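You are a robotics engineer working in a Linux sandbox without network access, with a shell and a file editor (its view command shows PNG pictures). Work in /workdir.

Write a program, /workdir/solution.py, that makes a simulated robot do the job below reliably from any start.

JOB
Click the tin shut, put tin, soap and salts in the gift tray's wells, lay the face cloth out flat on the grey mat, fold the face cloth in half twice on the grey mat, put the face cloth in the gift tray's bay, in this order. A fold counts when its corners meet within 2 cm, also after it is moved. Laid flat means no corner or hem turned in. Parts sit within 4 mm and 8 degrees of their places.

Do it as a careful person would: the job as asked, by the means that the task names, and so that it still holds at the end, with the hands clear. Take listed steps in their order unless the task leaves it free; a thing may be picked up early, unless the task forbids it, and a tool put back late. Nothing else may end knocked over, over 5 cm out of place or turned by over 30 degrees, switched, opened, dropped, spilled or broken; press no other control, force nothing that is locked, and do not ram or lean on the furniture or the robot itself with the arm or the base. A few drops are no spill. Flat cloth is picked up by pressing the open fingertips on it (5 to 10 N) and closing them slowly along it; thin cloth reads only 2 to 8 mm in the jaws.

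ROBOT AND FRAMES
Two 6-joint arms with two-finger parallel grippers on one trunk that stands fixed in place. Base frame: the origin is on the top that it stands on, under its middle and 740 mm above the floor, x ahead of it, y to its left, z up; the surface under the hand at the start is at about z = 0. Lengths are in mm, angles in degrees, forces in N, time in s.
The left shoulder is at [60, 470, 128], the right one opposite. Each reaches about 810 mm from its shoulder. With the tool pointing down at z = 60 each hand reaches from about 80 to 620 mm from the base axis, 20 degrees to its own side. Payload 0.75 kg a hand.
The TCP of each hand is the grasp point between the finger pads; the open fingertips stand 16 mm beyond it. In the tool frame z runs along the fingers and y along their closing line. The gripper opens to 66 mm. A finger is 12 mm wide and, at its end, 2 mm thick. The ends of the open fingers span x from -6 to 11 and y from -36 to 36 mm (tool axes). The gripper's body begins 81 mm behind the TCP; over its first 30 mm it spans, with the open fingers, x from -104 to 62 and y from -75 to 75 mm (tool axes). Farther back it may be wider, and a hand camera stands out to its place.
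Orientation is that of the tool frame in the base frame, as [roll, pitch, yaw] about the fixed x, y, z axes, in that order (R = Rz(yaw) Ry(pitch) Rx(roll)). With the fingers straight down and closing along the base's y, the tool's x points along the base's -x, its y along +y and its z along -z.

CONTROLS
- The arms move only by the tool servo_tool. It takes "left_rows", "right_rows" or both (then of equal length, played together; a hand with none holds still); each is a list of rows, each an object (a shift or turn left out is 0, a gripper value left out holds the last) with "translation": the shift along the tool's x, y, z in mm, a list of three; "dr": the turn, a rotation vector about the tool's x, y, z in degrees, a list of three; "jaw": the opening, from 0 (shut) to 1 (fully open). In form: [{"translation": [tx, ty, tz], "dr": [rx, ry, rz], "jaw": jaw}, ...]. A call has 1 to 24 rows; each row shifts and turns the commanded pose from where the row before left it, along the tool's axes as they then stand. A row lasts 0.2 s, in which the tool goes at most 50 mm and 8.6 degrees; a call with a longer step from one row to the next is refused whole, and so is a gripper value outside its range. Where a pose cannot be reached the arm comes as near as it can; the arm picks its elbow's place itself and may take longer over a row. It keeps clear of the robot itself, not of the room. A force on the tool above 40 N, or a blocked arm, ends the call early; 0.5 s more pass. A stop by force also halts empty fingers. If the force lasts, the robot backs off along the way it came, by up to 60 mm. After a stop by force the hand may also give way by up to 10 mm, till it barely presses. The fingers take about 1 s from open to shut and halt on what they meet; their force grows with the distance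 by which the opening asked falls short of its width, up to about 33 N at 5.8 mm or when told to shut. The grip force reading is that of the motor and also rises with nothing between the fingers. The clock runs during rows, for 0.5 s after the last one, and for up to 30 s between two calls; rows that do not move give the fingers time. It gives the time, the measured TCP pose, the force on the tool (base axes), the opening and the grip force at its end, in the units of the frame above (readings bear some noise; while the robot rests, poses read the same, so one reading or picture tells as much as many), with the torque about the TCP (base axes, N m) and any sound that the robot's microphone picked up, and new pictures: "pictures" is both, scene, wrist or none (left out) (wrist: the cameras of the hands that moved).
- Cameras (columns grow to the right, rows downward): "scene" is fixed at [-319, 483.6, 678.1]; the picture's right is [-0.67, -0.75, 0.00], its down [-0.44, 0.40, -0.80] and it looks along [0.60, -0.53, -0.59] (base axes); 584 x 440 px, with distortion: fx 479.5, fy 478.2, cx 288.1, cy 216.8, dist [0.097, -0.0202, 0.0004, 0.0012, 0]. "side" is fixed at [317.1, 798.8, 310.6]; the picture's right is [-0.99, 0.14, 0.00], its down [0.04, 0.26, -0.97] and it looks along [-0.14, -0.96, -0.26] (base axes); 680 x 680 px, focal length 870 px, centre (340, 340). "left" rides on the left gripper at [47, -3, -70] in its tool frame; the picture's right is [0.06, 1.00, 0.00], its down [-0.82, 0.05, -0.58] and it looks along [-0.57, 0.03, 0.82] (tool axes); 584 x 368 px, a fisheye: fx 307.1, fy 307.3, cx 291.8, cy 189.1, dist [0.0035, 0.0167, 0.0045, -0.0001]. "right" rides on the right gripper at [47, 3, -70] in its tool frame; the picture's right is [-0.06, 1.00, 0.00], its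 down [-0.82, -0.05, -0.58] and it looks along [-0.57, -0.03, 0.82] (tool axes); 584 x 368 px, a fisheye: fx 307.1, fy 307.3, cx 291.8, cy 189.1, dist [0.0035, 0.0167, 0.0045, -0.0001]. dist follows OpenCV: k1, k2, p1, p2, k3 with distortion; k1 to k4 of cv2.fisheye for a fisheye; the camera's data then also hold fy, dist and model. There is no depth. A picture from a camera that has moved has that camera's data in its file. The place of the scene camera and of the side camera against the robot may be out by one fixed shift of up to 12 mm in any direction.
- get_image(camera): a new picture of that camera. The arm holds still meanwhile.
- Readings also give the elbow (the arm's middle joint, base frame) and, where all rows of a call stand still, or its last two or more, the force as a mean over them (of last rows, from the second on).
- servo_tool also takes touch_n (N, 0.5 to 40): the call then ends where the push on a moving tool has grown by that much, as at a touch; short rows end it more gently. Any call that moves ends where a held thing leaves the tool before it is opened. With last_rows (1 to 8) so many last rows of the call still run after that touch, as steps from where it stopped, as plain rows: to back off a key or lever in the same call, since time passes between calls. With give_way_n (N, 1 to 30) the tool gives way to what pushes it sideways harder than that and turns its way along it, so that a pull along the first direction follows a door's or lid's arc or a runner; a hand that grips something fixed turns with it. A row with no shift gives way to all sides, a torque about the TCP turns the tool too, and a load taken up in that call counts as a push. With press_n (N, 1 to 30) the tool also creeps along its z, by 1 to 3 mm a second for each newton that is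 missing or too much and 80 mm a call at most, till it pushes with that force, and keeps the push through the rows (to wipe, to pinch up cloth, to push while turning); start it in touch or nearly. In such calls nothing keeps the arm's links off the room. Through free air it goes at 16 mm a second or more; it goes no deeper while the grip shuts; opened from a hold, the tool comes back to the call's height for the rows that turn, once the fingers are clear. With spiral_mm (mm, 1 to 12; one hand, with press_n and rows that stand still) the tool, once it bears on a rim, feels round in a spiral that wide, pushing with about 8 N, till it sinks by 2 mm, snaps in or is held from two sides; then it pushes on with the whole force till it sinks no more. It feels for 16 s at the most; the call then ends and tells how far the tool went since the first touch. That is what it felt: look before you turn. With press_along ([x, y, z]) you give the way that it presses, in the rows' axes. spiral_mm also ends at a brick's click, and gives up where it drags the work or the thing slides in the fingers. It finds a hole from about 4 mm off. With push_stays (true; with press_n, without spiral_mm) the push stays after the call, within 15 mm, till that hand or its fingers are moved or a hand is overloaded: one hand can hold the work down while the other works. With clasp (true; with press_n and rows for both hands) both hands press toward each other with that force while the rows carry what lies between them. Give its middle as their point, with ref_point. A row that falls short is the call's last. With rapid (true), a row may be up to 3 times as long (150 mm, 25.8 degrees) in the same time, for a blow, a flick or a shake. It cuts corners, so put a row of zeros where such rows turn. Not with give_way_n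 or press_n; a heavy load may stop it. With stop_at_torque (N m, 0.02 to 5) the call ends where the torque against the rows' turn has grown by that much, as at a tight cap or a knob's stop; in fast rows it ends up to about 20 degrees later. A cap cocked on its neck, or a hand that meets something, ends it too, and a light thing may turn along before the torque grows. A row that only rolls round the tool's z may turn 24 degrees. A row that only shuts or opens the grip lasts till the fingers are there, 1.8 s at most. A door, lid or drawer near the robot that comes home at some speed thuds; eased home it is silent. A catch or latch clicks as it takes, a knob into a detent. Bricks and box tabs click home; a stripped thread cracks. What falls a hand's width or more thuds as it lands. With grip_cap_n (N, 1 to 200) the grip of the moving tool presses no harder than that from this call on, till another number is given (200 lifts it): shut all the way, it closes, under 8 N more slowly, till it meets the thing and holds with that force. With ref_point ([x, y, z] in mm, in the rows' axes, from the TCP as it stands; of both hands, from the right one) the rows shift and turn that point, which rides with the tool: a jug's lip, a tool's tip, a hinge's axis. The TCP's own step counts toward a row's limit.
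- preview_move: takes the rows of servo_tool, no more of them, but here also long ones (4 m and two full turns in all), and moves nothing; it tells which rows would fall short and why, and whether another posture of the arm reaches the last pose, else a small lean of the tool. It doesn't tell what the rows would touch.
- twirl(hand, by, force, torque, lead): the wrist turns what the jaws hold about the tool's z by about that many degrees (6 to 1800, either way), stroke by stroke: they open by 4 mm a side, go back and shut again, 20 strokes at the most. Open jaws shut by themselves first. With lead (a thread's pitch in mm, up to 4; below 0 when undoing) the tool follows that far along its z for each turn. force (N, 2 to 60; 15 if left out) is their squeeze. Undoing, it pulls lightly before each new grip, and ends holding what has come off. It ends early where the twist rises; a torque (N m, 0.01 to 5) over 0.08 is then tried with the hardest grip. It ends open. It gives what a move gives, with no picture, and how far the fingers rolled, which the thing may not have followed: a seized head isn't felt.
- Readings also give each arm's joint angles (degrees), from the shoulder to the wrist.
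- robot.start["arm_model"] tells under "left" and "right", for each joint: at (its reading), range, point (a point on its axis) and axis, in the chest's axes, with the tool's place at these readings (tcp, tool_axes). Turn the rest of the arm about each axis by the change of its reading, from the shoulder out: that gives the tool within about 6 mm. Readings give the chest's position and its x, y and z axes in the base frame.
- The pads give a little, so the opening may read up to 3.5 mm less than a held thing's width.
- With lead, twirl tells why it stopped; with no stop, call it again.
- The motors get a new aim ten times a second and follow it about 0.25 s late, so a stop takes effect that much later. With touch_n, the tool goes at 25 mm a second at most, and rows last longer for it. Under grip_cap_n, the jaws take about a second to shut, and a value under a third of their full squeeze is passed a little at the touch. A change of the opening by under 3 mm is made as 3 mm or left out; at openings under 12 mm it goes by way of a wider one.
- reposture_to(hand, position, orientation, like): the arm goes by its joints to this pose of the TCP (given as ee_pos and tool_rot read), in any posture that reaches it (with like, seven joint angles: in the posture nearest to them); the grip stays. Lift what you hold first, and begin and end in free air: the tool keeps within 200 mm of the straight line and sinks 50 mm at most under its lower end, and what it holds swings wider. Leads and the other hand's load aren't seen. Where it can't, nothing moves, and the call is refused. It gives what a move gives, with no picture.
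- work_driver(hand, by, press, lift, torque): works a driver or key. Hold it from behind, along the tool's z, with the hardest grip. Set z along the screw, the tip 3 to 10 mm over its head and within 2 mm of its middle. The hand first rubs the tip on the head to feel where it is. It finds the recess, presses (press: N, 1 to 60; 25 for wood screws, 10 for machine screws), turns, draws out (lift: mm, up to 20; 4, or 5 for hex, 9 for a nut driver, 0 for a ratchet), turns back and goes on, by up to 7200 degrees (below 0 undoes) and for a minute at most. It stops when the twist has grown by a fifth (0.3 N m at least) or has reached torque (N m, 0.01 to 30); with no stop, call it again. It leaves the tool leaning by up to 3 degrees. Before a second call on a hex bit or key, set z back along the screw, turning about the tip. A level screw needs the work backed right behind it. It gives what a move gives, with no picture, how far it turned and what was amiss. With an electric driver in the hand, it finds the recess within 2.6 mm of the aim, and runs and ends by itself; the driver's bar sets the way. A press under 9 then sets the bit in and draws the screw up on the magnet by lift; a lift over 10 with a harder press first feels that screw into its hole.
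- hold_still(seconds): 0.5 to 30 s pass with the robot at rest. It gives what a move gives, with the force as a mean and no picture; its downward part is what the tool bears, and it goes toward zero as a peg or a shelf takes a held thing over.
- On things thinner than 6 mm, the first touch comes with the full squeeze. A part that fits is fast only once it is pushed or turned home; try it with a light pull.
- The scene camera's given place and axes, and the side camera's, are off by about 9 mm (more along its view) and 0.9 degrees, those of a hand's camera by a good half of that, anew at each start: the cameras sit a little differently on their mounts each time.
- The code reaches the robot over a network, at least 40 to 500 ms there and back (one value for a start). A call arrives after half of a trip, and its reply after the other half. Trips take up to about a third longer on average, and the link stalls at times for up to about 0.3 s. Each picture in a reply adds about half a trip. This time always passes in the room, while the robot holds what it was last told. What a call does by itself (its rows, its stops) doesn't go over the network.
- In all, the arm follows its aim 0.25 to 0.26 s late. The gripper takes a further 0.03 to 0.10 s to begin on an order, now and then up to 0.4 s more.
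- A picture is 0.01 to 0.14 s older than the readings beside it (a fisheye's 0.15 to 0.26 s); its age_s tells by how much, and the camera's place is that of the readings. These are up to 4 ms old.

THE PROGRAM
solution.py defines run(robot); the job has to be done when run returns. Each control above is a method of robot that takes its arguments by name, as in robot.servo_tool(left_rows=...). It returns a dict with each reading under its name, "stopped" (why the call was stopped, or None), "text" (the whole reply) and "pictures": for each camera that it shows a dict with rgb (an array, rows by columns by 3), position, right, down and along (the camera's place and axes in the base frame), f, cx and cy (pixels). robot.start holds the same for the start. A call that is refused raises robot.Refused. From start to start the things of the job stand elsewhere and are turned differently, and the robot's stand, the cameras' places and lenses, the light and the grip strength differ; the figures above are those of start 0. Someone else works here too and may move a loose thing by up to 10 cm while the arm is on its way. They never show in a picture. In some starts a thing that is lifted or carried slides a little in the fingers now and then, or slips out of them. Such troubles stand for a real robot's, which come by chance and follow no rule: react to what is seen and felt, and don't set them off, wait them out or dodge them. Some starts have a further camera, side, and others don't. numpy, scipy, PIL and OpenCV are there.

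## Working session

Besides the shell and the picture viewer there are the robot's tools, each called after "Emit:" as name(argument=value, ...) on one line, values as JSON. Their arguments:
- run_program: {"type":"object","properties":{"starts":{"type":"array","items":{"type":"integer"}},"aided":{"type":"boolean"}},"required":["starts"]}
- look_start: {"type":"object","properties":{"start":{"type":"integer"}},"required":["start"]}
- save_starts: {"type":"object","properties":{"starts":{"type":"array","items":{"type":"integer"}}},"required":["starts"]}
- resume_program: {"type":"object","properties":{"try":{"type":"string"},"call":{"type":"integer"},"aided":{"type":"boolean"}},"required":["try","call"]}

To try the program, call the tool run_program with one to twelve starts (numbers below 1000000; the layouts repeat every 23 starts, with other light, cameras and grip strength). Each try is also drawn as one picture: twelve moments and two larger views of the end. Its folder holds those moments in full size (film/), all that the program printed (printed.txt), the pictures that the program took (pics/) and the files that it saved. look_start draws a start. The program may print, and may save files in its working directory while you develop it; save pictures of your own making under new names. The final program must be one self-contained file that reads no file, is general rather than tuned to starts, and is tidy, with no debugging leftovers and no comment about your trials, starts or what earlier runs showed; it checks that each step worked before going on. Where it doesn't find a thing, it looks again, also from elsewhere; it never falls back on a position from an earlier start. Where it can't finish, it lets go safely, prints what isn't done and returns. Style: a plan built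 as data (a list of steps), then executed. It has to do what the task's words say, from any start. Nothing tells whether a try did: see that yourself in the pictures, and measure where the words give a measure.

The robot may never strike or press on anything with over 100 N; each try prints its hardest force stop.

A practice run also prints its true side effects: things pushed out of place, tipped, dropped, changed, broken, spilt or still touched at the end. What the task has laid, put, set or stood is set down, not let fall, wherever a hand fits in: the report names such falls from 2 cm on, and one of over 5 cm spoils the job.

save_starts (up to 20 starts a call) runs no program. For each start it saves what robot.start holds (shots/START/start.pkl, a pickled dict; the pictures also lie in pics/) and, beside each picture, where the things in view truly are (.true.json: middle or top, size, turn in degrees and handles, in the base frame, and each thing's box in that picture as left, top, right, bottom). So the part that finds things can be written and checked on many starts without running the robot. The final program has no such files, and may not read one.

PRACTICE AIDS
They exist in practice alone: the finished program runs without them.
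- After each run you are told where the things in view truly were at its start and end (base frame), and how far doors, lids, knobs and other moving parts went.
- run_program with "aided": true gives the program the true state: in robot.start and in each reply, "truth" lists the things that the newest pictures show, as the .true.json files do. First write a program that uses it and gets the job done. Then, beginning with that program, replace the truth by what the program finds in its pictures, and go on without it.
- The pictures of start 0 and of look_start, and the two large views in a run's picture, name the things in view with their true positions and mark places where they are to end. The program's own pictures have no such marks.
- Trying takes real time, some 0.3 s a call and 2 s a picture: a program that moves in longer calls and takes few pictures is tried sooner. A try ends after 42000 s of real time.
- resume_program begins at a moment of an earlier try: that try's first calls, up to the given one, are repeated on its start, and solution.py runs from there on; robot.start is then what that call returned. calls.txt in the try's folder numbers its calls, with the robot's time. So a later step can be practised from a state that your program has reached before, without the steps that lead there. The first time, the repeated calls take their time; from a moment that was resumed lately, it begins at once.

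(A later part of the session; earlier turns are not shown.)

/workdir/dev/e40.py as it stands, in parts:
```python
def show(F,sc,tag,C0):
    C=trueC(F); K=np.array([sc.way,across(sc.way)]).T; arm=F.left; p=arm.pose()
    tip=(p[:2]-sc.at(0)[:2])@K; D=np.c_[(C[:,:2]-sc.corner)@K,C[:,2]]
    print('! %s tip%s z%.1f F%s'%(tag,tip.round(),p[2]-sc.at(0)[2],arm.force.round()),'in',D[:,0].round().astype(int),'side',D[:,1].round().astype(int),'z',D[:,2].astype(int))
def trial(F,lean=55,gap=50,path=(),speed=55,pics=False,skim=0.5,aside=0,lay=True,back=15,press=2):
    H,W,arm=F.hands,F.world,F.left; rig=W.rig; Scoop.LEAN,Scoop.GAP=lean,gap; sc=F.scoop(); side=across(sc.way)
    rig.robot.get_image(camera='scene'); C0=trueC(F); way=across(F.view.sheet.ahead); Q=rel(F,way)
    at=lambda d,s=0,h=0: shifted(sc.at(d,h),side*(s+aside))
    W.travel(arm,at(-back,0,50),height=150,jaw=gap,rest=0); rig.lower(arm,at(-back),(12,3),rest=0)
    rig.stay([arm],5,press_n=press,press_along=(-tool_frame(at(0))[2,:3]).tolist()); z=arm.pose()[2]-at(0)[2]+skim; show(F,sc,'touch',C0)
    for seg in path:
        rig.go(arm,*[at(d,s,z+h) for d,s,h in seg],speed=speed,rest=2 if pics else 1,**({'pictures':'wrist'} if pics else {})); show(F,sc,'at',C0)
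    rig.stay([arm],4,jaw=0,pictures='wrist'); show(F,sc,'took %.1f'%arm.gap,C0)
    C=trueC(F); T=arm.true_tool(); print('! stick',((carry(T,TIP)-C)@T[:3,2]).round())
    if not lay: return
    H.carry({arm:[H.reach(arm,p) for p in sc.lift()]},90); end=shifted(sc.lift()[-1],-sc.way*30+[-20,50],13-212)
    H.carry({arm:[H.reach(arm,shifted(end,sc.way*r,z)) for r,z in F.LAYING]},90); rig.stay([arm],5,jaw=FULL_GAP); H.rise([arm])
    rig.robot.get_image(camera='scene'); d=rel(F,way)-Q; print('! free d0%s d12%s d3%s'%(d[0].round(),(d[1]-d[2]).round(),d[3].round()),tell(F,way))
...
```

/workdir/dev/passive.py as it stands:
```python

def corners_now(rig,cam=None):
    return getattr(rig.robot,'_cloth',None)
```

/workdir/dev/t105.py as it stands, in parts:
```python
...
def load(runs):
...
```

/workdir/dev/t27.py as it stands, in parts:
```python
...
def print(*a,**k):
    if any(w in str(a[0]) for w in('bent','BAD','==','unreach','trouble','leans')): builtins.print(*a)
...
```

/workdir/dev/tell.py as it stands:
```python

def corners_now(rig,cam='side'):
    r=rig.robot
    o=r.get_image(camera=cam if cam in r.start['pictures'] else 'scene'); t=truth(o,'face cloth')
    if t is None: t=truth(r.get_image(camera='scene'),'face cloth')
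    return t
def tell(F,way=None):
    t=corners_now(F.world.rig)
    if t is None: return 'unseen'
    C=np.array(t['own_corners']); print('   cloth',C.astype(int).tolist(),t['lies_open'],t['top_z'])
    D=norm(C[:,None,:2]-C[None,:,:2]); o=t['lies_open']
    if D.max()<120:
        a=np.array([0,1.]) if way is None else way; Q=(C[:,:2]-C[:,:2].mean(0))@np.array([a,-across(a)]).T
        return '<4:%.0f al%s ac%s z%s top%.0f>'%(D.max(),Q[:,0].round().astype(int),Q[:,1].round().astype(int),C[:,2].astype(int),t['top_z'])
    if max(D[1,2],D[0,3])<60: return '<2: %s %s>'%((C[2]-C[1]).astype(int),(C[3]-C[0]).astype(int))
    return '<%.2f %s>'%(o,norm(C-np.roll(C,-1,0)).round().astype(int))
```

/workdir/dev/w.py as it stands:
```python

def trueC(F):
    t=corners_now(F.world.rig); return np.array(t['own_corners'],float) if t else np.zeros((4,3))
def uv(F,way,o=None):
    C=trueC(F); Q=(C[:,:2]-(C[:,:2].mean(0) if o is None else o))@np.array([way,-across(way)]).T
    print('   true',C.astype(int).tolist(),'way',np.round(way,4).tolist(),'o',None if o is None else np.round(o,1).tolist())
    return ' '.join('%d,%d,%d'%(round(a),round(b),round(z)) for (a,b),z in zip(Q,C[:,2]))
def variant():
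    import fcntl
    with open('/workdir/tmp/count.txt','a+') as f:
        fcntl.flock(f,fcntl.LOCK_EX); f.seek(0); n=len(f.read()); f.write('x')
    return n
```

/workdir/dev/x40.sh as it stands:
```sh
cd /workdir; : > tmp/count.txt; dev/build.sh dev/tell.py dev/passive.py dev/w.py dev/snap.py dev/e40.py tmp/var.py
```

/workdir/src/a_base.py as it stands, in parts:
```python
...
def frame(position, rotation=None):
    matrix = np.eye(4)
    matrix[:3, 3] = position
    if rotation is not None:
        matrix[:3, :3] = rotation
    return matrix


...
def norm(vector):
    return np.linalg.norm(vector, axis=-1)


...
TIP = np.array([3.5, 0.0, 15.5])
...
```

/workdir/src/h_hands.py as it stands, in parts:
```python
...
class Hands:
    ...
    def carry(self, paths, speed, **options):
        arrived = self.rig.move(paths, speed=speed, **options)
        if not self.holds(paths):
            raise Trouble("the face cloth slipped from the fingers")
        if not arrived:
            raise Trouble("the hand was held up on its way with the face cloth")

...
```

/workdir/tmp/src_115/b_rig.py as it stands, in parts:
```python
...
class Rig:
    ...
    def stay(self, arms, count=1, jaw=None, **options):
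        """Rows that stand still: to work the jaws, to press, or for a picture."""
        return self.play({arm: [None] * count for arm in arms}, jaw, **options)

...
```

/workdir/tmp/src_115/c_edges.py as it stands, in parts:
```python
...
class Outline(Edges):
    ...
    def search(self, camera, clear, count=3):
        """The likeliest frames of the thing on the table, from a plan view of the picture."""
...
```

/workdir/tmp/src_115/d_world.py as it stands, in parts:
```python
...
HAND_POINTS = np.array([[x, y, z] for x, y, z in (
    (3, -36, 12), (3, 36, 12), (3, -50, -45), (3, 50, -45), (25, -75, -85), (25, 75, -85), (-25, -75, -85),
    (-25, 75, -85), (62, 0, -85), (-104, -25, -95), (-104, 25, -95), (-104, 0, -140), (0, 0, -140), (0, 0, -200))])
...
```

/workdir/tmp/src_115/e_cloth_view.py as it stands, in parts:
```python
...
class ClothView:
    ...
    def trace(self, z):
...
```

View /workdir/tmp/m.png

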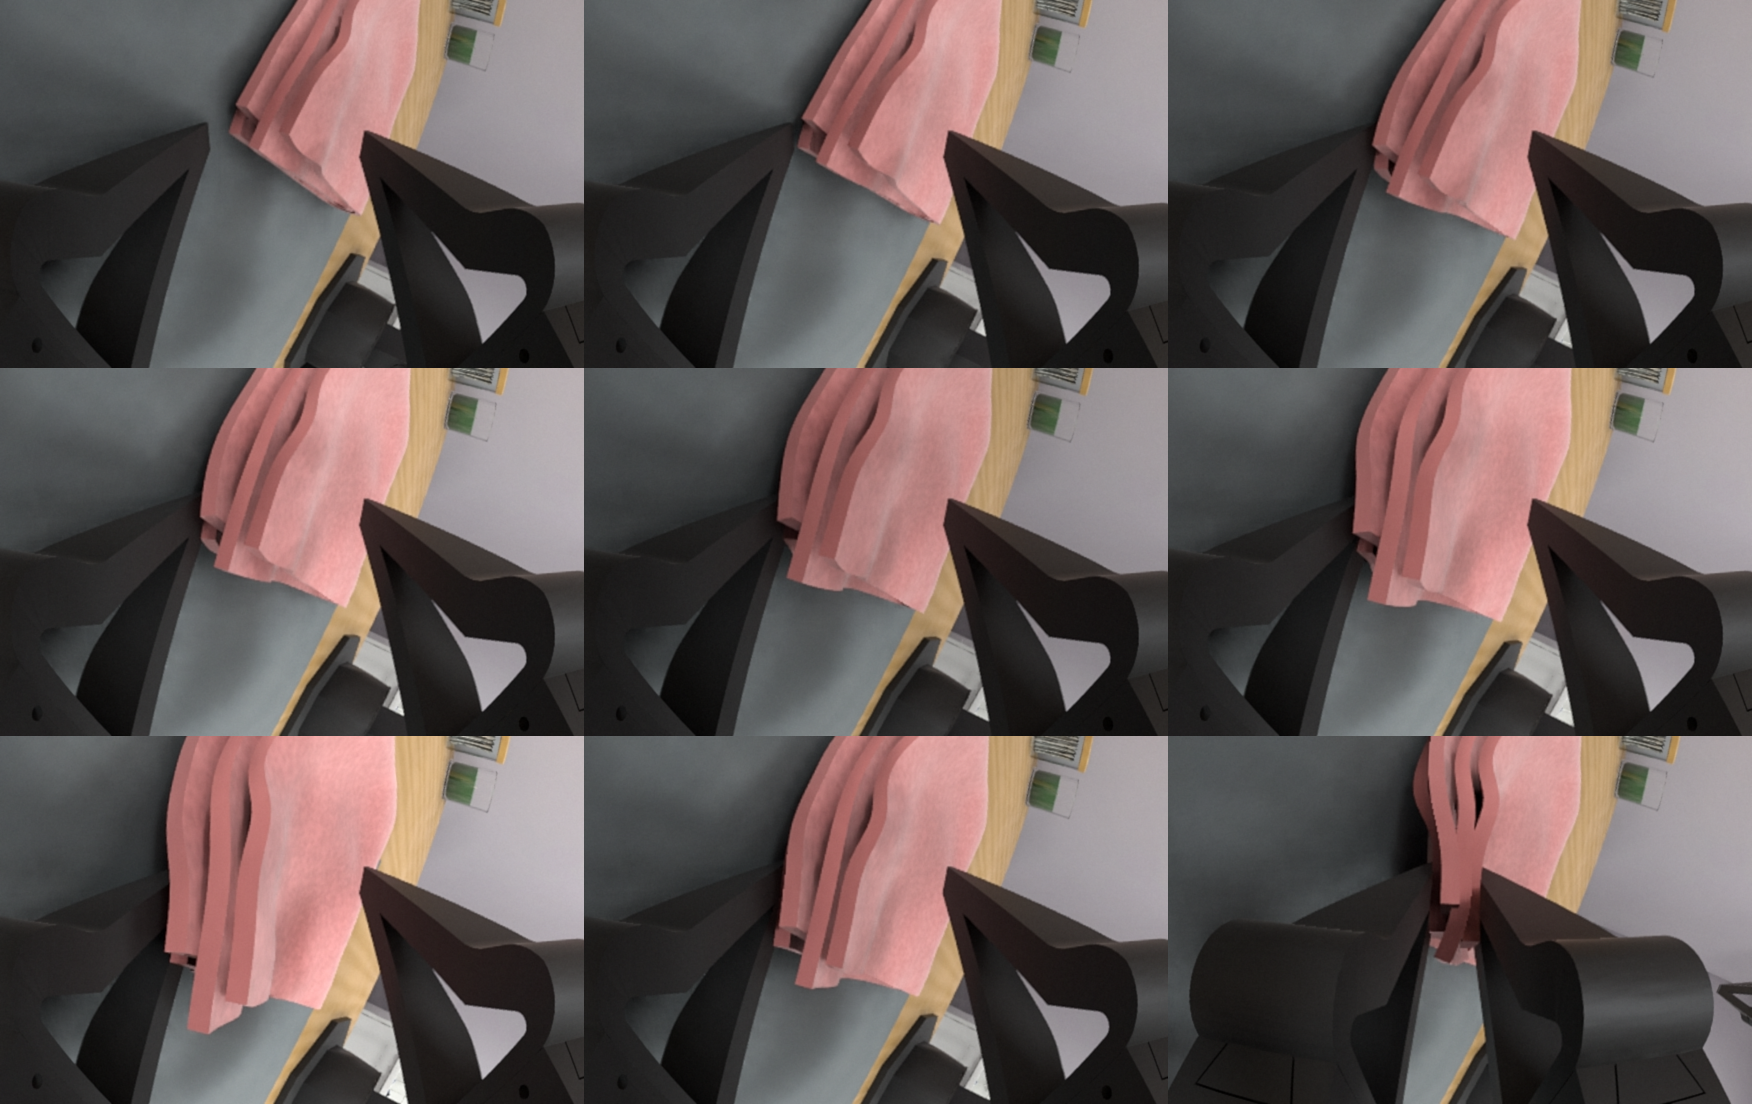

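```bash
cd /workdir; cat >> dev/e40.py <<'EOF'
ECHO=900
EOF
python3 - <<'EOF'
s=open('/workdir/dev/e40.py').read()
s=s.replace("print('! stick',((carry(T,TIP)-C)@T[:3,2]).round())","k=(carry(T,TIP)-C)@T[:3,2]; e=k+C0[:,:2]@sc.way-np.array([3,2,1,0])*6*math.radians(90-lean); print('! stick',k.round(),'LOSS',(e[:3].mean()-e).round(1))")
s=s.replace("show(F,sc,'touch',C0)","").replace("rig.stay([arm],4,jaw=0,pictures='wrist'); show(F,sc,'took %.1f'%arm.gap,C0)","rig.stay([arm],4,jaw=0); print('! took',arm.gap)")
open('/workdir/dev/e40.py','w').write(s)
EOF
cat > tmp/var.py <<'EOF'
K=(116,757,'11')
TODO=[(K,dict(lay=False,speed=55,path=[[(40,0,0)]])),
(K,dict(lay=False,speed=18,path=[[(40,0,0)]])),
(K,dict(lay=False,speed=55,path=[[(58,0,0)],[(36,0,0)]])),
(K,dict(lay=False,speed=18,path=[[(58,0,0)],[(36,0,0)]])),
(K,dict(lay=False,speed=45,path=[[(d,4*(-1)**k,0) for k,d in enumerate(range(0,41,3))]+[(40,0,0)]])),
(K,dict(lay=False,speed=18,lean=62,gap=66,path=[[(40,0,0)]])),
]
EOF
bash dev/x40.sh
```

```text
(no output)
```

Emit:
resume_program(try="116_start757", call=189, aided=true)

```text
start 757: the program ran to its end; ended at 571 s after 8 calls; force stops 0; side effects: face cloth is still touched; picture: runs/118_start757/film.png
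truly, at the start (base frame, mm): scrub tin middle [278.0, 207.0, 23.0], turned -171.0 degrees; soap bar middle [167.0, 285.0, 20.0], turned -179.0 degrees; bath salt tube middle [180.0, 190.0, 37.0], turned -171.0 degrees; tin lid middle [261.0, 302.0, 12.0], turned -171.0 degrees; face cloth middle [271.0, -425.0, 22.0], its own corners [[253.0, -497.0, 7.0], [325.0, -427.0, 3.0], [278.0, -285.0, 3.0], [186.0, -492.0, 5.0]], 33% lying open; grey mat top [135.0, -160.0, 0.0], turned 90.0 degrees; gift tray's bay top [221.0, 252.0, 6.0], turned -171.0 degrees; gift tray middle [227.0, 211.0, 12.0], turned -171.0 degrees
truly, at the end (base frame, mm): scrub tin middle [310.0, 116.0, 29.0], turned -177.0 degrees; soap bar middle [236.0, 105.0, 28.0], turned -171.0 degrees; bath salt tube middle [168.0, 94.0, 37.0], turned -173.0 degrees; tin lid middle [310.0, 116.0, 44.0], turned -172.0 degrees; face cloth middle [268.0, -186.0, 14.0], its own corners [[217.0, -125.0, 46.0], [210.0, -121.0, 42.0], [227.0, -117.0, 36.0], [221.0, -129.0, 31.0]], 26% lying open; grey mat top [135.0, -160.0, 0.0], turned 90.0 degrees; gift tray's bay top [221.0, 251.0, 6.0], turned -171.0 degrees; gift tray middle [227.0, 211.0, 12.0], turned -171.0 degrees; cotton bud pot middle [625.0, -430.0, 48.0], turned -75.0 degrees; jar candle middle [615.0, -550.0, 45.0], turned -100.0 degrees
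wall 28 s | ! V (116, 757, '11') / ! at tip[ 35. -11.] z2.1 F[-4. 10.  6.] in [16  9 12 17] side [ 0 -4 10 -2] z [34 30 22 17] / ! took 8.8 / ! stick [39. 43. 32. 25.] LOSS [-2.2 -2.2  4.3  6.4]
```

Emit:
resume_program(try="116_start757", call=189, aided=true)

```text
start 757: the program ran to its end; ended at 573 s after 8 calls; force stops 0; side effects: face cloth is still touched; picture: runs/119_start757/film.png
truly, at the start (base frame, mm): scrub tin middle [278.0, 207.0, 23.0], turned -171.0 degrees; soap bar middle [167.0, 285.0, 20.0], turned -179.0 degrees; bath salt tube middle [180.0, 190.0, 37.0], turned -171.0 degrees; tin lid middle [261.0, 302.0, 12.0], turned -171.0 degrees; face cloth middle [271.0, -425.0, 22.0], its own corners [[253.0, -497.0, 7.0], [325.0, -427.0, 3.0], [278.0, -285.0, 3.0], [186.0, -492.0, 5.0]], 33% lying open; grey mat top [135.0, -160.0, 0.0], turned 90.0 degrees; gift tray's bay top [221.0, 252.0, 6.0], turned -171.0 degrees; gift tray middle [227.0, 211.0, 12.0], turned -171.0 degrees
truly, at the end (base frame, mm): scrub tin middle [310.0, 116.0, 29.0], turned -177.0 degrees; soap bar middle [236.0, 105.0, 28.0], turned -171.0 degrees; bath salt tube middle [168.0, 94.0, 37.0], turned -173.0 degrees; tin lid middle [310.0, 116.0, 44.0], turned -172.0 degrees; face cloth middle [263.0, -185.0, 15.0], its own corners [[208.0, -129.0, 49.0], [200.0, -126.0, 46.0], [216.0, -121.0, 41.0], [210.0, -131.0, 36.0]], 26% lying open; grey mat top [135.0, -160.0, 0.0], turned 90.0 degrees; gift tray's bay top [221.0, 251.0, 6.0], turned -171.0 degrees; gift tray middle [227.0, 211.0, 12.0], turned -171.0 degrees; cotton bud pot middle [625.0, -430.0, 48.0], turned -75.0 degrees; jar candle middle [615.0, -550.0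, 45.0], turned -100.0 degrees
wall 38 s | ! V (116, 757, '11') / ! at tip[36. -7.] z2.1 F[-3. 10.  5.] in [18 10 13 16] side [ 0 -4 10 -2] z [35 32 24 18] / ! took 8.8 / ! stick [41. 45. 36. 31.] LOSS [-1.2 -1.8  3.   3.8]
```

Emit:
resume_program(try="116_start757", call=189, aided=true)

```text
start 757: the program ran to its end; ended at 573 s after 9 calls; force stops 0; side effects: face cloth is still touched; picture: runs/120_start757/film.png
truly, at the start (base frame, mm): scrub tin middle [278.0, 207.0, 23.0], turned -171.0 degrees; soap bar middle [167.0, 285.0, 20.0], turned -179.0 degrees; bath salt tube middle [180.0, 190.0, 37.0], turned -171.0 degrees; tin lid middle [261.0, 302.0, 12.0], turned -171.0 degrees; face cloth middle [271.0, -425.0, 22.0], its own corners [[253.0, -497.0, 7.0], [325.0, -427.0, 3.0], [278.0, -285.0, 3.0], [186.0, -492.0, 5.0]], 33% lying open; grey mat top [135.0, -160.0, 0.0], turned 90.0 degrees; gift tray's bay top [221.0, 252.0, 6.0], turned -171.0 degrees; gift tray middle [227.0, 211.0, 12.0], turned -171.0 degrees
truly, at the end (base frame, mm): scrub tin middle [310.0, 116.0, 29.0], turned -177.0 degrees; soap bar middle [236.0, 105.0, 28.0], turned -171.0 degrees; bath salt tube middle [168.0, 94.0, 37.0], turned -173.0 degrees; tin lid middle [310.0, 116.0, 44.0], turned -172.0 degrees; face cloth middle [264.0, -184.0, 14.0], its own corners [[207.0, -130.0, 45.0], [201.0, -126.0, 42.0], [213.0, -118.0, 37.0], [216.0, -134.0, 28.0]], 26% lying open; grey mat top [135.0, -160.0, 0.0], turned 90.0 degrees; gift tray's bay top [221.0, 251.0, 6.0], turned -171.0 degrees; gift tray middle [227.0, 211.0, 12.0], turned -171.0 degrees; cotton bud pot middle [625.0, -430.0, 48.0], turned -75.0 degrees; jar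 candle middle [615.0, -550.0, 45.0], turned -100.0 degrees
wall 41 s | ! V (116, 757, '11') / ! at tip[ 53. -12.] z2.2 F[-4. 12.  6.] in [22 15 17 33] side [ 0 -4  9 -2] z [40 37 26 18] / ! at tip[40.  3.] z1.7 F[  0. -13.  -0.] in [19 12 13 26] side [ 1 -2 12  2] z [35 31 24 15] / ! took 8.8 / ! stick [40. 44. 39. 22.] LOSS [-0.3 -0.4  0.7 12.2]
```

Emit:
resume_program(try="116_start757", call=189, aided=true)

```text
start 757: the program ran to its end; ended at 577 s after 9 calls; force stops 0; side effects: face cloth is still touched; picture: runs/121_start757/film.png
truly, at the start (base frame, mm): scrub tin middle [278.0, 207.0, 23.0], turned -171.0 degrees; soap bar middle [167.0, 285.0, 20.0], turned -179.0 degrees; bath salt tube middle [180.0, 190.0, 37.0], turned -171.0 degrees; tin lid middle [261.0, 302.0, 12.0], turned -171.0 degrees; face cloth middle [271.0, -425.0, 22.0], its own corners [[253.0, -497.0, 7.0], [325.0, -427.0, 3.0], [278.0, -285.0, 3.0], [186.0, -492.0, 5.0]], 33% lying open; grey mat top [135.0, -160.0, 0.0], turned 90.0 degrees; gift tray's bay top [221.0, 252.0, 6.0], turned -171.0 degrees; gift tray middle [227.0, 211.0, 12.0], turned -171.0 degrees
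truly, at the end (base frame, mm): scrub tin middle [310.0, 116.0, 29.0], turned -177.0 degrees; soap bar middle [236.0, 105.0, 28.0], turned -171.0 degrees; bath salt tube middle [168.0, 94.0, 37.0], turned -173.0 degrees; tin lid middle [310.0, 116.0, 44.0], turned -172.0 degrees; face cloth middle [262.0, -184.0, 15.0], its own corners [[205.0, -129.0, 47.0], [198.0, -126.0, 44.0], [213.0, -119.0, 41.0], [206.0, -129.0, 35.0]], 26% lying open; grey mat top [135.0, -160.0, 0.0], turned 90.0 degrees; gift tray's bay top [221.0, 251.0, 6.0], turned -171.0 degrees; gift tray middle [227.0, 211.0, 12.0], turned -171.0 degrees; cotton bud pot middle [625.0, -430.0, 48.0], turned -75.0 degrees; jar candle middle [615.0, -550.0, 45.0], turned -100.0 degrees
wall 59 s | ! V (116, 757, '11') / ! at tip[55. -6.] z2.1 F[-4. 11.  4.] in [21 14 20 22] side [-1 -5  9 -3] z [46 43 34 27] / ! at tip[41.  5.] z1.7 F[  2. -12.  -1.] in [17  9 13 14] side [-2 -5 11 -1] z [38 35 29 22] / ! took 8.8 / ! stick [41. 45. 39. 33.] LOSS [-0.7 -0.7  1.4  2.1]
```

Emit:
resume_program(try="116_start757", call=189, aided=true)

```text
start 757: the program ran to its end; ended at 574 s after 8 calls; force stops 0; side effects: face cloth is still touched; picture: runs/122_start757/film.png
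truly, at the start (base frame, mm): scrub tin middle [278.0, 207.0, 23.0], turned -171.0 degrees; soap bar middle [167.0, 285.0, 20.0], turned -179.0 degrees; bath salt tube middle [180.0, 190.0, 37.0], turned -171.0 degrees; tin lid middle [261.0, 302.0, 12.0], turned -171.0 degrees; face cloth middle [271.0, -425.0, 22.0], its own corners [[253.0, -497.0, 7.0], [325.0, -427.0, 3.0], [278.0, -285.0, 3.0], [186.0, -492.0, 5.0]], 33% lying open; grey mat top [135.0, -160.0, 0.0], turned 90.0 degrees; gift tray's bay top [221.0, 252.0, 6.0], turned -171.0 degrees; gift tray middle [227.0, 211.0, 12.0], turned -171.0 degrees
truly, at the end (base frame, mm): scrub tin middle [310.0, 116.0, 29.0], turned -177.0 degrees; soap bar middle [236.0, 105.0, 28.0], turned -171.0 degrees; bath salt tube middle [168.0, 94.0, 37.0], turned -173.0 degrees; tin lid middle [310.0, 116.0, 44.0], turned -172.0 degrees; face cloth middle [263.0, -185.0, 15.0], its own corners [[209.0, -129.0, 49.0], [202.0, -125.0, 46.0], [215.0, -118.0, 40.0], [215.0, -136.0, 32.0]], 26% lying open; grey mat top [135.0, -160.0, 0.0], turned 90.0 degrees; gift tray's bay top [221.0, 251.0, 6.0], turned -171.0 degrees; gift tray middle [227.0, 211.0, 12.0], turned -171.0 degrees; cotton bud pot middle [625.0, -430.0, 48.0], turned -75.0 degrees; jar candle middle [615.0, -550.0, 45.0], turned -100.0 degrees
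wall 44 s | ! V (116, 757, '11') / ! at tip[36. -6.] z1.9 F[-3.  4.  2.] in [16  8 11 23] side [ 0 -5  9 -3] z [32 29 21 14] / ! took 8.8 / ! stick [39. 43. 37. 21.] LOSS [-0.4 -1.   1.5 12.2]
```

Emit:
resume_program(try="116_start757", call=189, aided=true)

```text
start 757: the program ran to its end; ended at 574 s after 8 calls; force stops 0; side effects: face cloth is still touched; picture: runs/123_start757/film.png
truly, at the start (base frame, mm): scrub tin middle [278.0, 207.0, 23.0], turned -171.0 degrees; soap bar middle [167.0, 285.0, 20.0], turned -179.0 degrees; bath salt tube middle [180.0, 190.0, 37.0], turned -171.0 degrees; tin lid middle [261.0, 302.0, 12.0], turned -171.0 degrees; face cloth middle [271.0, -425.0, 22.0], its own corners [[253.0, -497.0, 7.0], [325.0, -427.0, 3.0], [278.0, -285.0, 3.0], [186.0, -492.0, 5.0]], 33% lying open; grey mat top [135.0, -160.0, 0.0], turned 90.0 degrees; gift tray's bay top [221.0, 252.0, 6.0], turned -171.0 degrees; gift tray middle [227.0, 211.0, 12.0], turned -171.0 degrees
truly, at the end (base frame, mm): scrub tin middle [310.0, 116.0, 29.0], turned -177.0 degrees; soap bar middle [236.0, 105.0, 28.0], turned -171.0 degrees; bath salt tube middle [168.0, 94.0, 37.0], turned -173.0 degrees; tin lid middle [310.0, 116.0, 44.0], turned -172.0 degrees; face cloth middle [263.0, -186.0, 16.0], its own corners [[208.0, -133.0, 52.0], [200.0, -129.0, 48.0], [213.0, -122.0, 44.0], [211.0, -135.0, 40.0]], 26% lying open; grey mat top [135.0, -160.0, 0.0], turned 90.0 degrees; gift tray's bay top [221.0, 251.0, 6.0], turned -171.0 degrees; gift tray middle [227.0, 211.0, 12.0], turned -171.0 degrees; cotton bud pot middle [625.0, -430.0, 48.0], turned -75.0 degrees; jar candle middle [615.0, -550.0, 45.0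], turned -100.0 degrees
wall 43 s | ! V (116, 757, '11') / ! at tip[39. -2.] z1.9 F[-3. 10.  4.] in [16  9 12 19] side [ 0 -4 10  0] z [33 30 23 15] / ! took 8.8 / ! stick [36. 42. 36. 27.] LOSS [-0.1 -0.9  1.   6.1]
```

```bash
cd /workdir; cat > tmp/var.py <<'EOF'
K=(116,757,'11')
TODO=[(K,dict(lay=False,speed=8,back=10,path=[[(40,0,0)]])),
(K,dict(lay=True,speed=10,back=10,path=[[(52,0,0)],[(36,0,0)]])),
]
EOF
bash dev/x40.sh
```

```text
(no output)
```

Emit:
resume_program(try="116_start757", call=189, aided=true)

```text
start 757: the program ran to its end; ended at 577 s after 9 calls; force stops 0; side effects: face cloth is still touched; picture: runs/124_start757/film.png
truly, at the start (base frame, mm): scrub tin middle [278.0, 207.0, 23.0], turned -171.0 degrees; soap bar middle [167.0, 285.0, 20.0], turned -179.0 degrees; bath salt tube middle [180.0, 190.0, 37.0], turned -171.0 degrees; tin lid middle [261.0, 302.0, 12.0], turned -171.0 degrees; face cloth middle [271.0, -425.0, 22.0], its own corners [[253.0, -497.0, 7.0], [325.0, -427.0, 3.0], [278.0, -285.0, 3.0], [186.0, -492.0, 5.0]], 33% lying open; grey mat top [135.0, -160.0, 0.0], turned 90.0 degrees; gift tray's bay top [221.0, 252.0, 6.0], turned -171.0 degrees; gift tray middle [227.0, 211.0, 12.0], turned -171.0 degrees
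truly, at the end (base frame, mm): scrub tin middle [310.0, 116.0, 29.0], turned -177.0 degrees; soap bar middle [236.0, 105.0, 28.0], turned -171.0 degrees; bath salt tube middle [168.0, 94.0, 37.0], turned -173.0 degrees; tin lid middle [310.0, 116.0, 44.0], turned -172.0 degrees; face cloth middle [262.0, -184.0, 15.0], its own corners [[208.0, -131.0, 51.0], [201.0, -127.0, 48.0], [216.0, -120.0, 43.0], [210.0, -130.0, 37.0]], 26% lying open; grey mat top [135.0, -160.0, 0.0], turned 90.0 degrees; gift tray's bay top [221.0, 251.0, 6.0], turned -171.0 degrees; gift tray middle [227.0, 211.0, 12.0], turned -171.0 degrees; cotton bud pot middle [625.0, -430.0, 48.0], turned -75.0 degrees; jar candle middle [615.0, -550.0, 45.0], turned -100.0 degrees
wall 61 s | ! V (116, 757, '11') / ! at tip[38. -5.] z2.0 F[-4.  7.  5.] in [18 10 14 17] side [ 1 -3 12 -1] z [36 33 24 19] / ! took 9.0 / ! stick [47. 52. 45. 39.] LOSS [-0.7 -1.3  2.   3.2]
```

Emit:
resume_program(try="116_start757", call=189, aided=true)

```text
start 757: the program ran to its end; ended at 595 s after 15 calls; force stops 0; side effects: none; picture: runs/125_start757/film.png
truly, at the start (base frame, mm): scrub tin middle [278.0, 207.0, 23.0], turned -171.0 degrees; soap bar middle [167.0, 285.0, 20.0], turned -179.0 degrees; bath salt tube middle [180.0, 190.0, 37.0], turned -171.0 degrees; tin lid middle [261.0, 302.0, 12.0], turned -171.0 degrees; face cloth middle [271.0, -425.0, 22.0], its own corners [[253.0, -497.0, 7.0], [325.0, -427.0, 3.0], [278.0, -285.0, 3.0], [186.0, -492.0, 5.0]], 33% lying open; grey mat top [135.0, -160.0, 0.0], turned 90.0 degrees; gift tray's bay top [221.0, 252.0, 6.0], turned -171.0 degrees; gift tray middle [227.0, 211.0, 12.0], turned -171.0 degrees
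truly, at the end (base frame, mm): scrub tin middle [310.0, 116.0, 29.0], turned -177.0 degrees; soap bar middle [236.0, 105.0, 28.0], turned -171.0 degrees; bath salt tube middle [168.0, 94.0, 37.0], turned -173.0 degrees; tin lid middle [310.0, 116.0, 44.0], turned -172.0 degrees; face cloth middle [171.0, -71.0, 13.0], its own corners [[113.0, -14.0, 22.0], [106.0, -7.0, 17.0], [111.0, 4.0, 11.0], [103.0, -5.0, 7.0]], 27% lying open; grey mat top [135.0, -160.0, 0.0], turned 90.0 degrees; gift tray's bay top [221.0, 251.0, 6.0], turned -171.0 degrees; gift tray middle [227.0, 211.0, 12.0], turned -171.0 degrees; cotton bud pot middle [625.0, -430.0, 48.0], turned -75.0 degrees; jar candle middle [615.0, -550.0, 45.0], turned -100.0 degrees
wall 143 s | ! V (116, 757, '11') / ! at tip[52. -2.] z2.2 F[-4.  9.  4.] in [21 14 19 20] side [-1 -5 11 -1] z [44 41 34 26] / ! at tip[41.  5.] z2.0 F[  2. -10.  -1.] in [17  9 13 14] side [-2 -5 11 -1] z [38 35 29 22] / ! took 8.8 / ! stick [41. 45. 39. 34.] LOSS [-0.5 -1.1  1.6  1.7] / ! free d0[-5.  1.] d12[-3.  4.] d3[ 0. -3.] <4:18 al[-8 -2 10  0] ac[ 5 -2  2 -5] z[22 17 11  7] top37>
```

```bash
cd /workdir; grep -l "meet the robot's body" runs/*/trace.txt | wc -l; grep "meet the robot's body" runs/0[6-9]*/trace.txt runs/1*/trace.txt | sed 's/F\[.*\] g/g/; s/out of reach, approached as far as the arm can//' | cut -c1-200 | grep -v 116_start753 | tail -20; cat > tmp/t.py <<'EOF'
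import pickle,glob,re,numpy as np
def recs(d):
    f=open(d+'/log.pkl','rb')
    while True:
        try: yield pickle.load(f)
        except EOFError: return
for r in list(recs('runs/116_start753'))[166:169]: o=r['out']; print(o['right_ee_pos'],o['right_tool_rot'],o['right_joint angles'],o['right_elbow'])
P=[]
for d in sorted(glob.glob('runs/09[4-6]_*')+glob.glob('runs/104_*')+glob.glob('runs/116_*')+glob.glob('runs/08[34]_*')):
    L=open(d+'/trace.txt').read().split('\n'); k=[i for i,l in enumerate(L) if l.startswith('!  took [') and ',' not in l.split(']')[0]]
    for i in k:
        l=[x for x in L[:i] if x.startswith('#')][-1]; m=re.search(r'R \[(.*?)\]',l); p=np.array(m[1].split(),float); P.append((np.hypot(p[0]-60,p[1]+470).round(),d[5:],p))
for p in sorted(P,key=lambda p:p[0])[:10]: print(p)
EOF
python3 tmp/t.py
```

```text
25
runs/065_start166/trace.txt:#173 t430.2 w922 R [156.9 -28.4  44.6] g0.0/20  right hand : row 7 (row 7: the arm would meet the robot's body; short by 10.0 mm and 0.0 degrees)
runs/069_start258/trace.txt:#184 t475.7 w1296 R [153.5 -48.3  66.2] g6.3/15  right hand : row 1 (row 1: the arm would meet the robot's body; short by 12.0 mm and 2.0 degrees)
runs/069_start258/trace.txt:#185 t476.7 w1302 R [153.4 -48.2  65.9] g6.3/14  right hand : row 1 (row 1: the arm would meet the robot's body; short by 24.0 mm and 0.0 degrees)
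runs/077_start422/trace.txt:#209 t677.8 w957 R [ 178.  -316.8   20. ] g20.1/0  right hand : row 9 (row 9: the arm would meet the robot's body; short by 0.0 mm and 0.0 degrees)
runs/077_start422/trace.txt:#217 t695.6 w981 R [ 177.6 -332.    51.4] g60.0/0  right hand : row 2 (row 2: the arm would meet the robot's body; short by 11.0 mm and 0.0 degrees)
runs/077_start422/trace.txt:#218 t696.7 w981 R [ 177.4 -332.1   51.2] g60.0/0  right hand : row 1 (row 1: the arm would meet the robot's body; short by 20.0 mm and 0.0 degrees)
runs/078_start431/trace.txt:#177 t469.3 w834 R [ 172.5 -313.9   23.5] g4.2/10  right hand : row 10 (row 10: the arm would meet the robot's body; short by 0.0 mm and 0.0 degrees)
runs/116_start756/trace.txt:#235 t619.4 w1175 L [154.2 -83.7  43. ] g50.2/0  left hand : row 1 (row 1: the arm would meet the robot's body; short by 7.0 mm and 0.0 degrees)
runs/116_start756/trace.txt:#236 t620.2 w1176 L [154.1 -83.2  41.7] g50.2/0  left hand : row 1 (row 1: the arm would meet the robot's body; short by 0.0 mm and 0.0 degrees)
runs/116_start758/trace.txt:#174 t500.0 w973 L [ 141.9 -102.1   55.5] g50.4/0  left hand : row 4 (row 4: the arm would meet the robot's body; short by 9.0 mm and 0.0 degrees)
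runs/116_start758/trace.txt:#175 t501.1 w973 L [ 141.9 -102.    55.2] g50.4/0  left hand : row 1 (row 1: the arm would meet the robot's body; short by 21.0 mm and 1.0 degrees)
runs/116_start758/trace.txt:#177 t504.1 w976 L [ 141.9 -101.8   54.3] g50.4/0  left hand : row 1 (row 1: the arm would meet the robot's body; short by 7.0 mm and 0.0 degrees)
runs/116_start758/trace.txt:#218 t636.7 w1154 L [ 150.7 -110.3   30.8] g49.8/0  left hand : row 5 (row 5: the arm would meet the robot's body; short by 0.0 mm and 0.0 degrees)
[170.0, -313.4, 39.9] [-170.6, 2.9, -5.3] [46.5, -22.8, 0.0, 152.3, 11.3, 45.4, -135.6] [18.0, -515.0, 427.9]
[170.2, -314.2, 31.3] [-170.9, 3.0, -5.5] [46.4, -21.0, 0.0, 153.2, 11.6, 43.1, -136.1] [23.9, -508.1, 429.0]
[171.0, -314.5, 24.4] [-170.9, 3.0, -5.8] [46.2, -19.6, 0.0, 153.8, 12.1, 41.0, -136.6] [29.0, -502.0, 431.0]
(np.float64(198.0), '083_start477', array([ 177.4, -310.6,   22.1]))
(np.float64(200.0), '083_start502', array([ 187.4, -315.4,   19.5]))
(np.float64(201.0), '084_start594', array([ 186. , -313.1,   19.3]))
(np.float64(201.0), '084_start617', array([ 187.1, -314.7,   19.5]))
(np.float64(201.0), '116_start754', array([ 182.1, -310.5,   19.6]))
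(np.float64(202.0), '084_start525', array([ 186.9, -312.4,   19.5]))
(np.float64(203.0), '083_start483', array([ 189.6, -313.5,   20.6]))
(np.float64(203.0), '116_start759', array([ 181.8, -307.2,   20.8]))
(np.float64(204.0), '084_start548', array([ 191.1, -314. ,   19.2]))
(np.float64(204.0), '104_start730', array([ 178.5, -303.4,   21.4]))
```

```bash
cd /workdir; cat > tmp/t.py <<'EOF'
import pickle,glob,re,numpy as np
np.set_printoptions(suppress=True,linewidth=200,precision=0)
def recs(d):
    f=open(d+'/log.pkl','rb')
    while True:
        try: yield pickle.load(f)
        except EOFError: return
P=[]
for d in sorted(glob.glob('runs/104_*')+glob.glob('runs/116_*')+glob.glob('runs/083_*')+['runs/077_start422','runs/078_start431']):
    try:
      for n,r in enumerate(recs(d)):
        o=r['out']
        for h in ('left','right'):
            if h+'_rows' in r['kw'] and o[h+'_joint angles'][3]>148: P.append((o[h+'_joint angles'][3],d[5:],n,h,np.array(o[h+'_ee_pos']),np.array(o[h+'_joint angles']),'MEET' if 'meet the' in o['text'] else ''))
    except FileNotFoundError: print('no log',d)
P.sort(key=lambda p:-p[0]); print(len(P))
seen=set()
for p in P:
    k=(p[1],p[3],p[6])
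    if k not in seen and len(seen)<32: seen.add(k); print(*p)
EOF
python3 tmp/t.py
```

```text
333
161.4 116_start758 127 right [ 202. -275.   33.] [ 86. -12.   0. 161. -79.  41.  56.] 
160.2 078_start431 167 right [ 197. -309.   32.] [ 90. -11.   0. 160. -63.  51.  56.] 
160.2 083_start500 136 right [ 199. -300.   32.] [ 89. -11.   0. 160. -67.  49.  56.] 
159.9 104_start730 133 right [ 197. -303.   33.] [ 90. -11.   0. 160. -64.  50.  55.] 
159.5 104_start732 131 right [ 200. -281.   43.] [ 92. -10.   0. 160. -72.  50.  58.] 
159.4 104_start724 207 right [ 200. -294.   38.] [ 91. -11.   0. 159. -67.  50.  59.] 
159.2 083_start477 113 right [ 101. -309.   23.] [ 62. -26.   0. 159.  18.  42. -37.] 
159.2 116_start753 131 right [ 100. -307.   22.] [ 62. -25.   0. 159.  18.  41. -37.] 
159.1 116_start757 144 right [ 189. -256.   41.] [ 94.  -9.   0. 159. -78.  47.  54.] 
158.9 104_start734 145 right [ 184. -258.   43.] [ 96.  -9.   0. 159. -76.  49.  57.] 
158.8 104_start726 98 right [ 109. -311.   18.] [ 65. -24.   0. 159.  10.  40. -34.] 
158.8 116_start749 102 right [ 109. -310.   18.] [ 65. -24.   0. 159.  10.  40. -33.] 
158.8 116_start755 135 right [ 203. -278.   42.] [ 91. -10.   0. 159. -73.  50.  57.] 
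158.6 104_start725 132 right [ 194. -272.   42.] [ 93. -10.   0. 159. -72.  50.  61.] 
158.4 104_start735 144 right [ 114. -298.   21.] [ 64. -24.   0. 158.  13.  37. -34.] 
157.9 116_start748 98 right [ 110. -308.   20.] [ 65. -24.   0. 158.  10.  41. -32.] 
156.0 083_start483 119 right [ 207. -274.   41.] [ 90.  -7.   0. 156. -70.  51.  56.] 
155.6 116_start759 102 right [ 105. -297.   22.] [ 66. -21.   0. 156.  13.  42. -34.] 
154.4 077_start422 218 right [ 177. -332.   51.] [  40.  -29.    0.  154.   12.   47. -142.] MEET
153.9 078_start431 177 right [ 172. -314.   24.] [  46.  -19.    0.  154.   12.   40. -135.] MEET
153.8 116_start753 168 right [ 171. -314.   24.] [  46.  -20.    0.  154.   12.   41. -137.] MEET
153.3 077_start422 216 right [ 177. -332.   59.] [  40.  -31.    0.  153.   11.   50. -142.] 
152.8 083_start479 116 right [ 108. -279.   19.] [ 69. -17.   0. 153.  10.  40. -29.] 
152.8 083_start514 112 right [ 106. -276.   21.] [ 69. -17.   0. 153.  12.  39. -29.] 
152.7 083_start468 113 right [ 107. -275.   21.] [ 69. -17.   0. 153.  12.  39. -29.] 
152.7 083_start491 123 right [ 107. -277.   21.] [ 69. -17.   0. 153.  12.  40. -29.] 
152.7 083_start502 305 right [ 199. -244.   44.] [ 92.  -4.   0. 153. -73.  51.  58.] 
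152.6 083_start445 118 right [ 108. -276.   21.] [ 69. -17.   0. 153.  12.  39. -30.] 
152.4 104_start731 112 right [ 108. -276.   18.] [ 70. -16.   0. 152.  10.  39. -32.] 
151.9 116_start754 102 right [ 108. -276.   19.] [ 70. -16.   0. 152.  10.  40. -31.] 
151.6 116_start752 140 right [ 188. -309.   21.] [  47.  -16.    0.  152.    8.   39. -132.] 
151.5 083_start503 125 right [ 110. -291.   22.] [ 72. -17.   0. 152.   3.  45.   8.] 
```

```bash
cd /workdir; cat >> tmp/t.py <<'EOF'
exec(open('/workdir/dev/t126.py').read().split('seen=set()')[0])
Q=[]
for d in sorted(glob.glob('runs/104_*')+glob.glob('runs/116_*')+glob.glob('runs/083_*')+['runs/077_start422','runs/078_start431']):
    for n,r in enumerate(recs(d)):
        o=r['out']
        if 'right_rows' in r['kw']:
            T=frame(o['right_ee_pos'],Rotation.from_euler('xyz',o['right_tool_rot'],degrees=True).as_matrix()); p=carry(T,HAND_POINTS); r_=norm(p[:,:2]-[60,-470]); k=9+r_[9:12].argmin()
            Q.append((r_[k].round(),d[5:],n,p[k],np.array(o['right_ee_pos']),'MEET' if 'meet the' in o['text'] else ''))
Q.sort(key=lambda q:q[0]); seen=set(); print()
for q in Q:
    if (q[1],q[5]) not in seen and len(seen)<18: seen.add((q[1],q[5])); print(*q)
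EOF
python3 tmp/t.py | tail -18
```

```text
101.0 077_start422 215 [  69. -369.  165.] [ 175. -334.   76.] 
104.0 077_start422 217 [  71. -366.  140.] [ 178. -332.   51.] MEET
118.0 078_start431 124 [ 108. -362.  437.] [ 216. -289.  378.] 
119.0 104_start734 151 [  90. -355.  143.] [ 197. -312.   59.] 
121.0 083_start502 321 [  82. -351.  133.] [ 187. -319.   40.] 
121.0 116_start757 151 [  88. -352.  122.] [ 195. -309.   37.] 
122.0 116_start753 217 [  65. -348.  206.] [ 166. -313.  111.] 
123.0 083_start500 150 [  73. -348.  133.] [ 174. -327.   33.] 
124.0 083_start483 147 [  86. -349.  126.] [ 188. -317.   31.] 
125.0 116_start749 131 [  83. -347.  124.] [ 189. -324.   31.] 
125.0 116_start750 158 [  96. -350.  127.] [ 202. -314.   38.] 
126.0 104_start731 148 [  86. -347.  121.] [ 191. -315.   30.] 
126.0 116_start753 168 [  68. -344.  120.] [ 171. -314.   24.] MEET
127.0 083_start477 99 [ 180. -428.  435.] [ 305. -461.  373.] 
127.0 083_start514 99 [ 175. -418.  438.] [ 305. -444.  384.] 
127.0 116_start754 135 [  75. -344.  122.] [ 180. -312.   30.] 
127.0 116_start759 146 [  79. -344.  133.] [ 180. -328.   34.] 
128.0 083_start479 166 [  86. -344.  133.] [ 191. -316.   40.] 
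```

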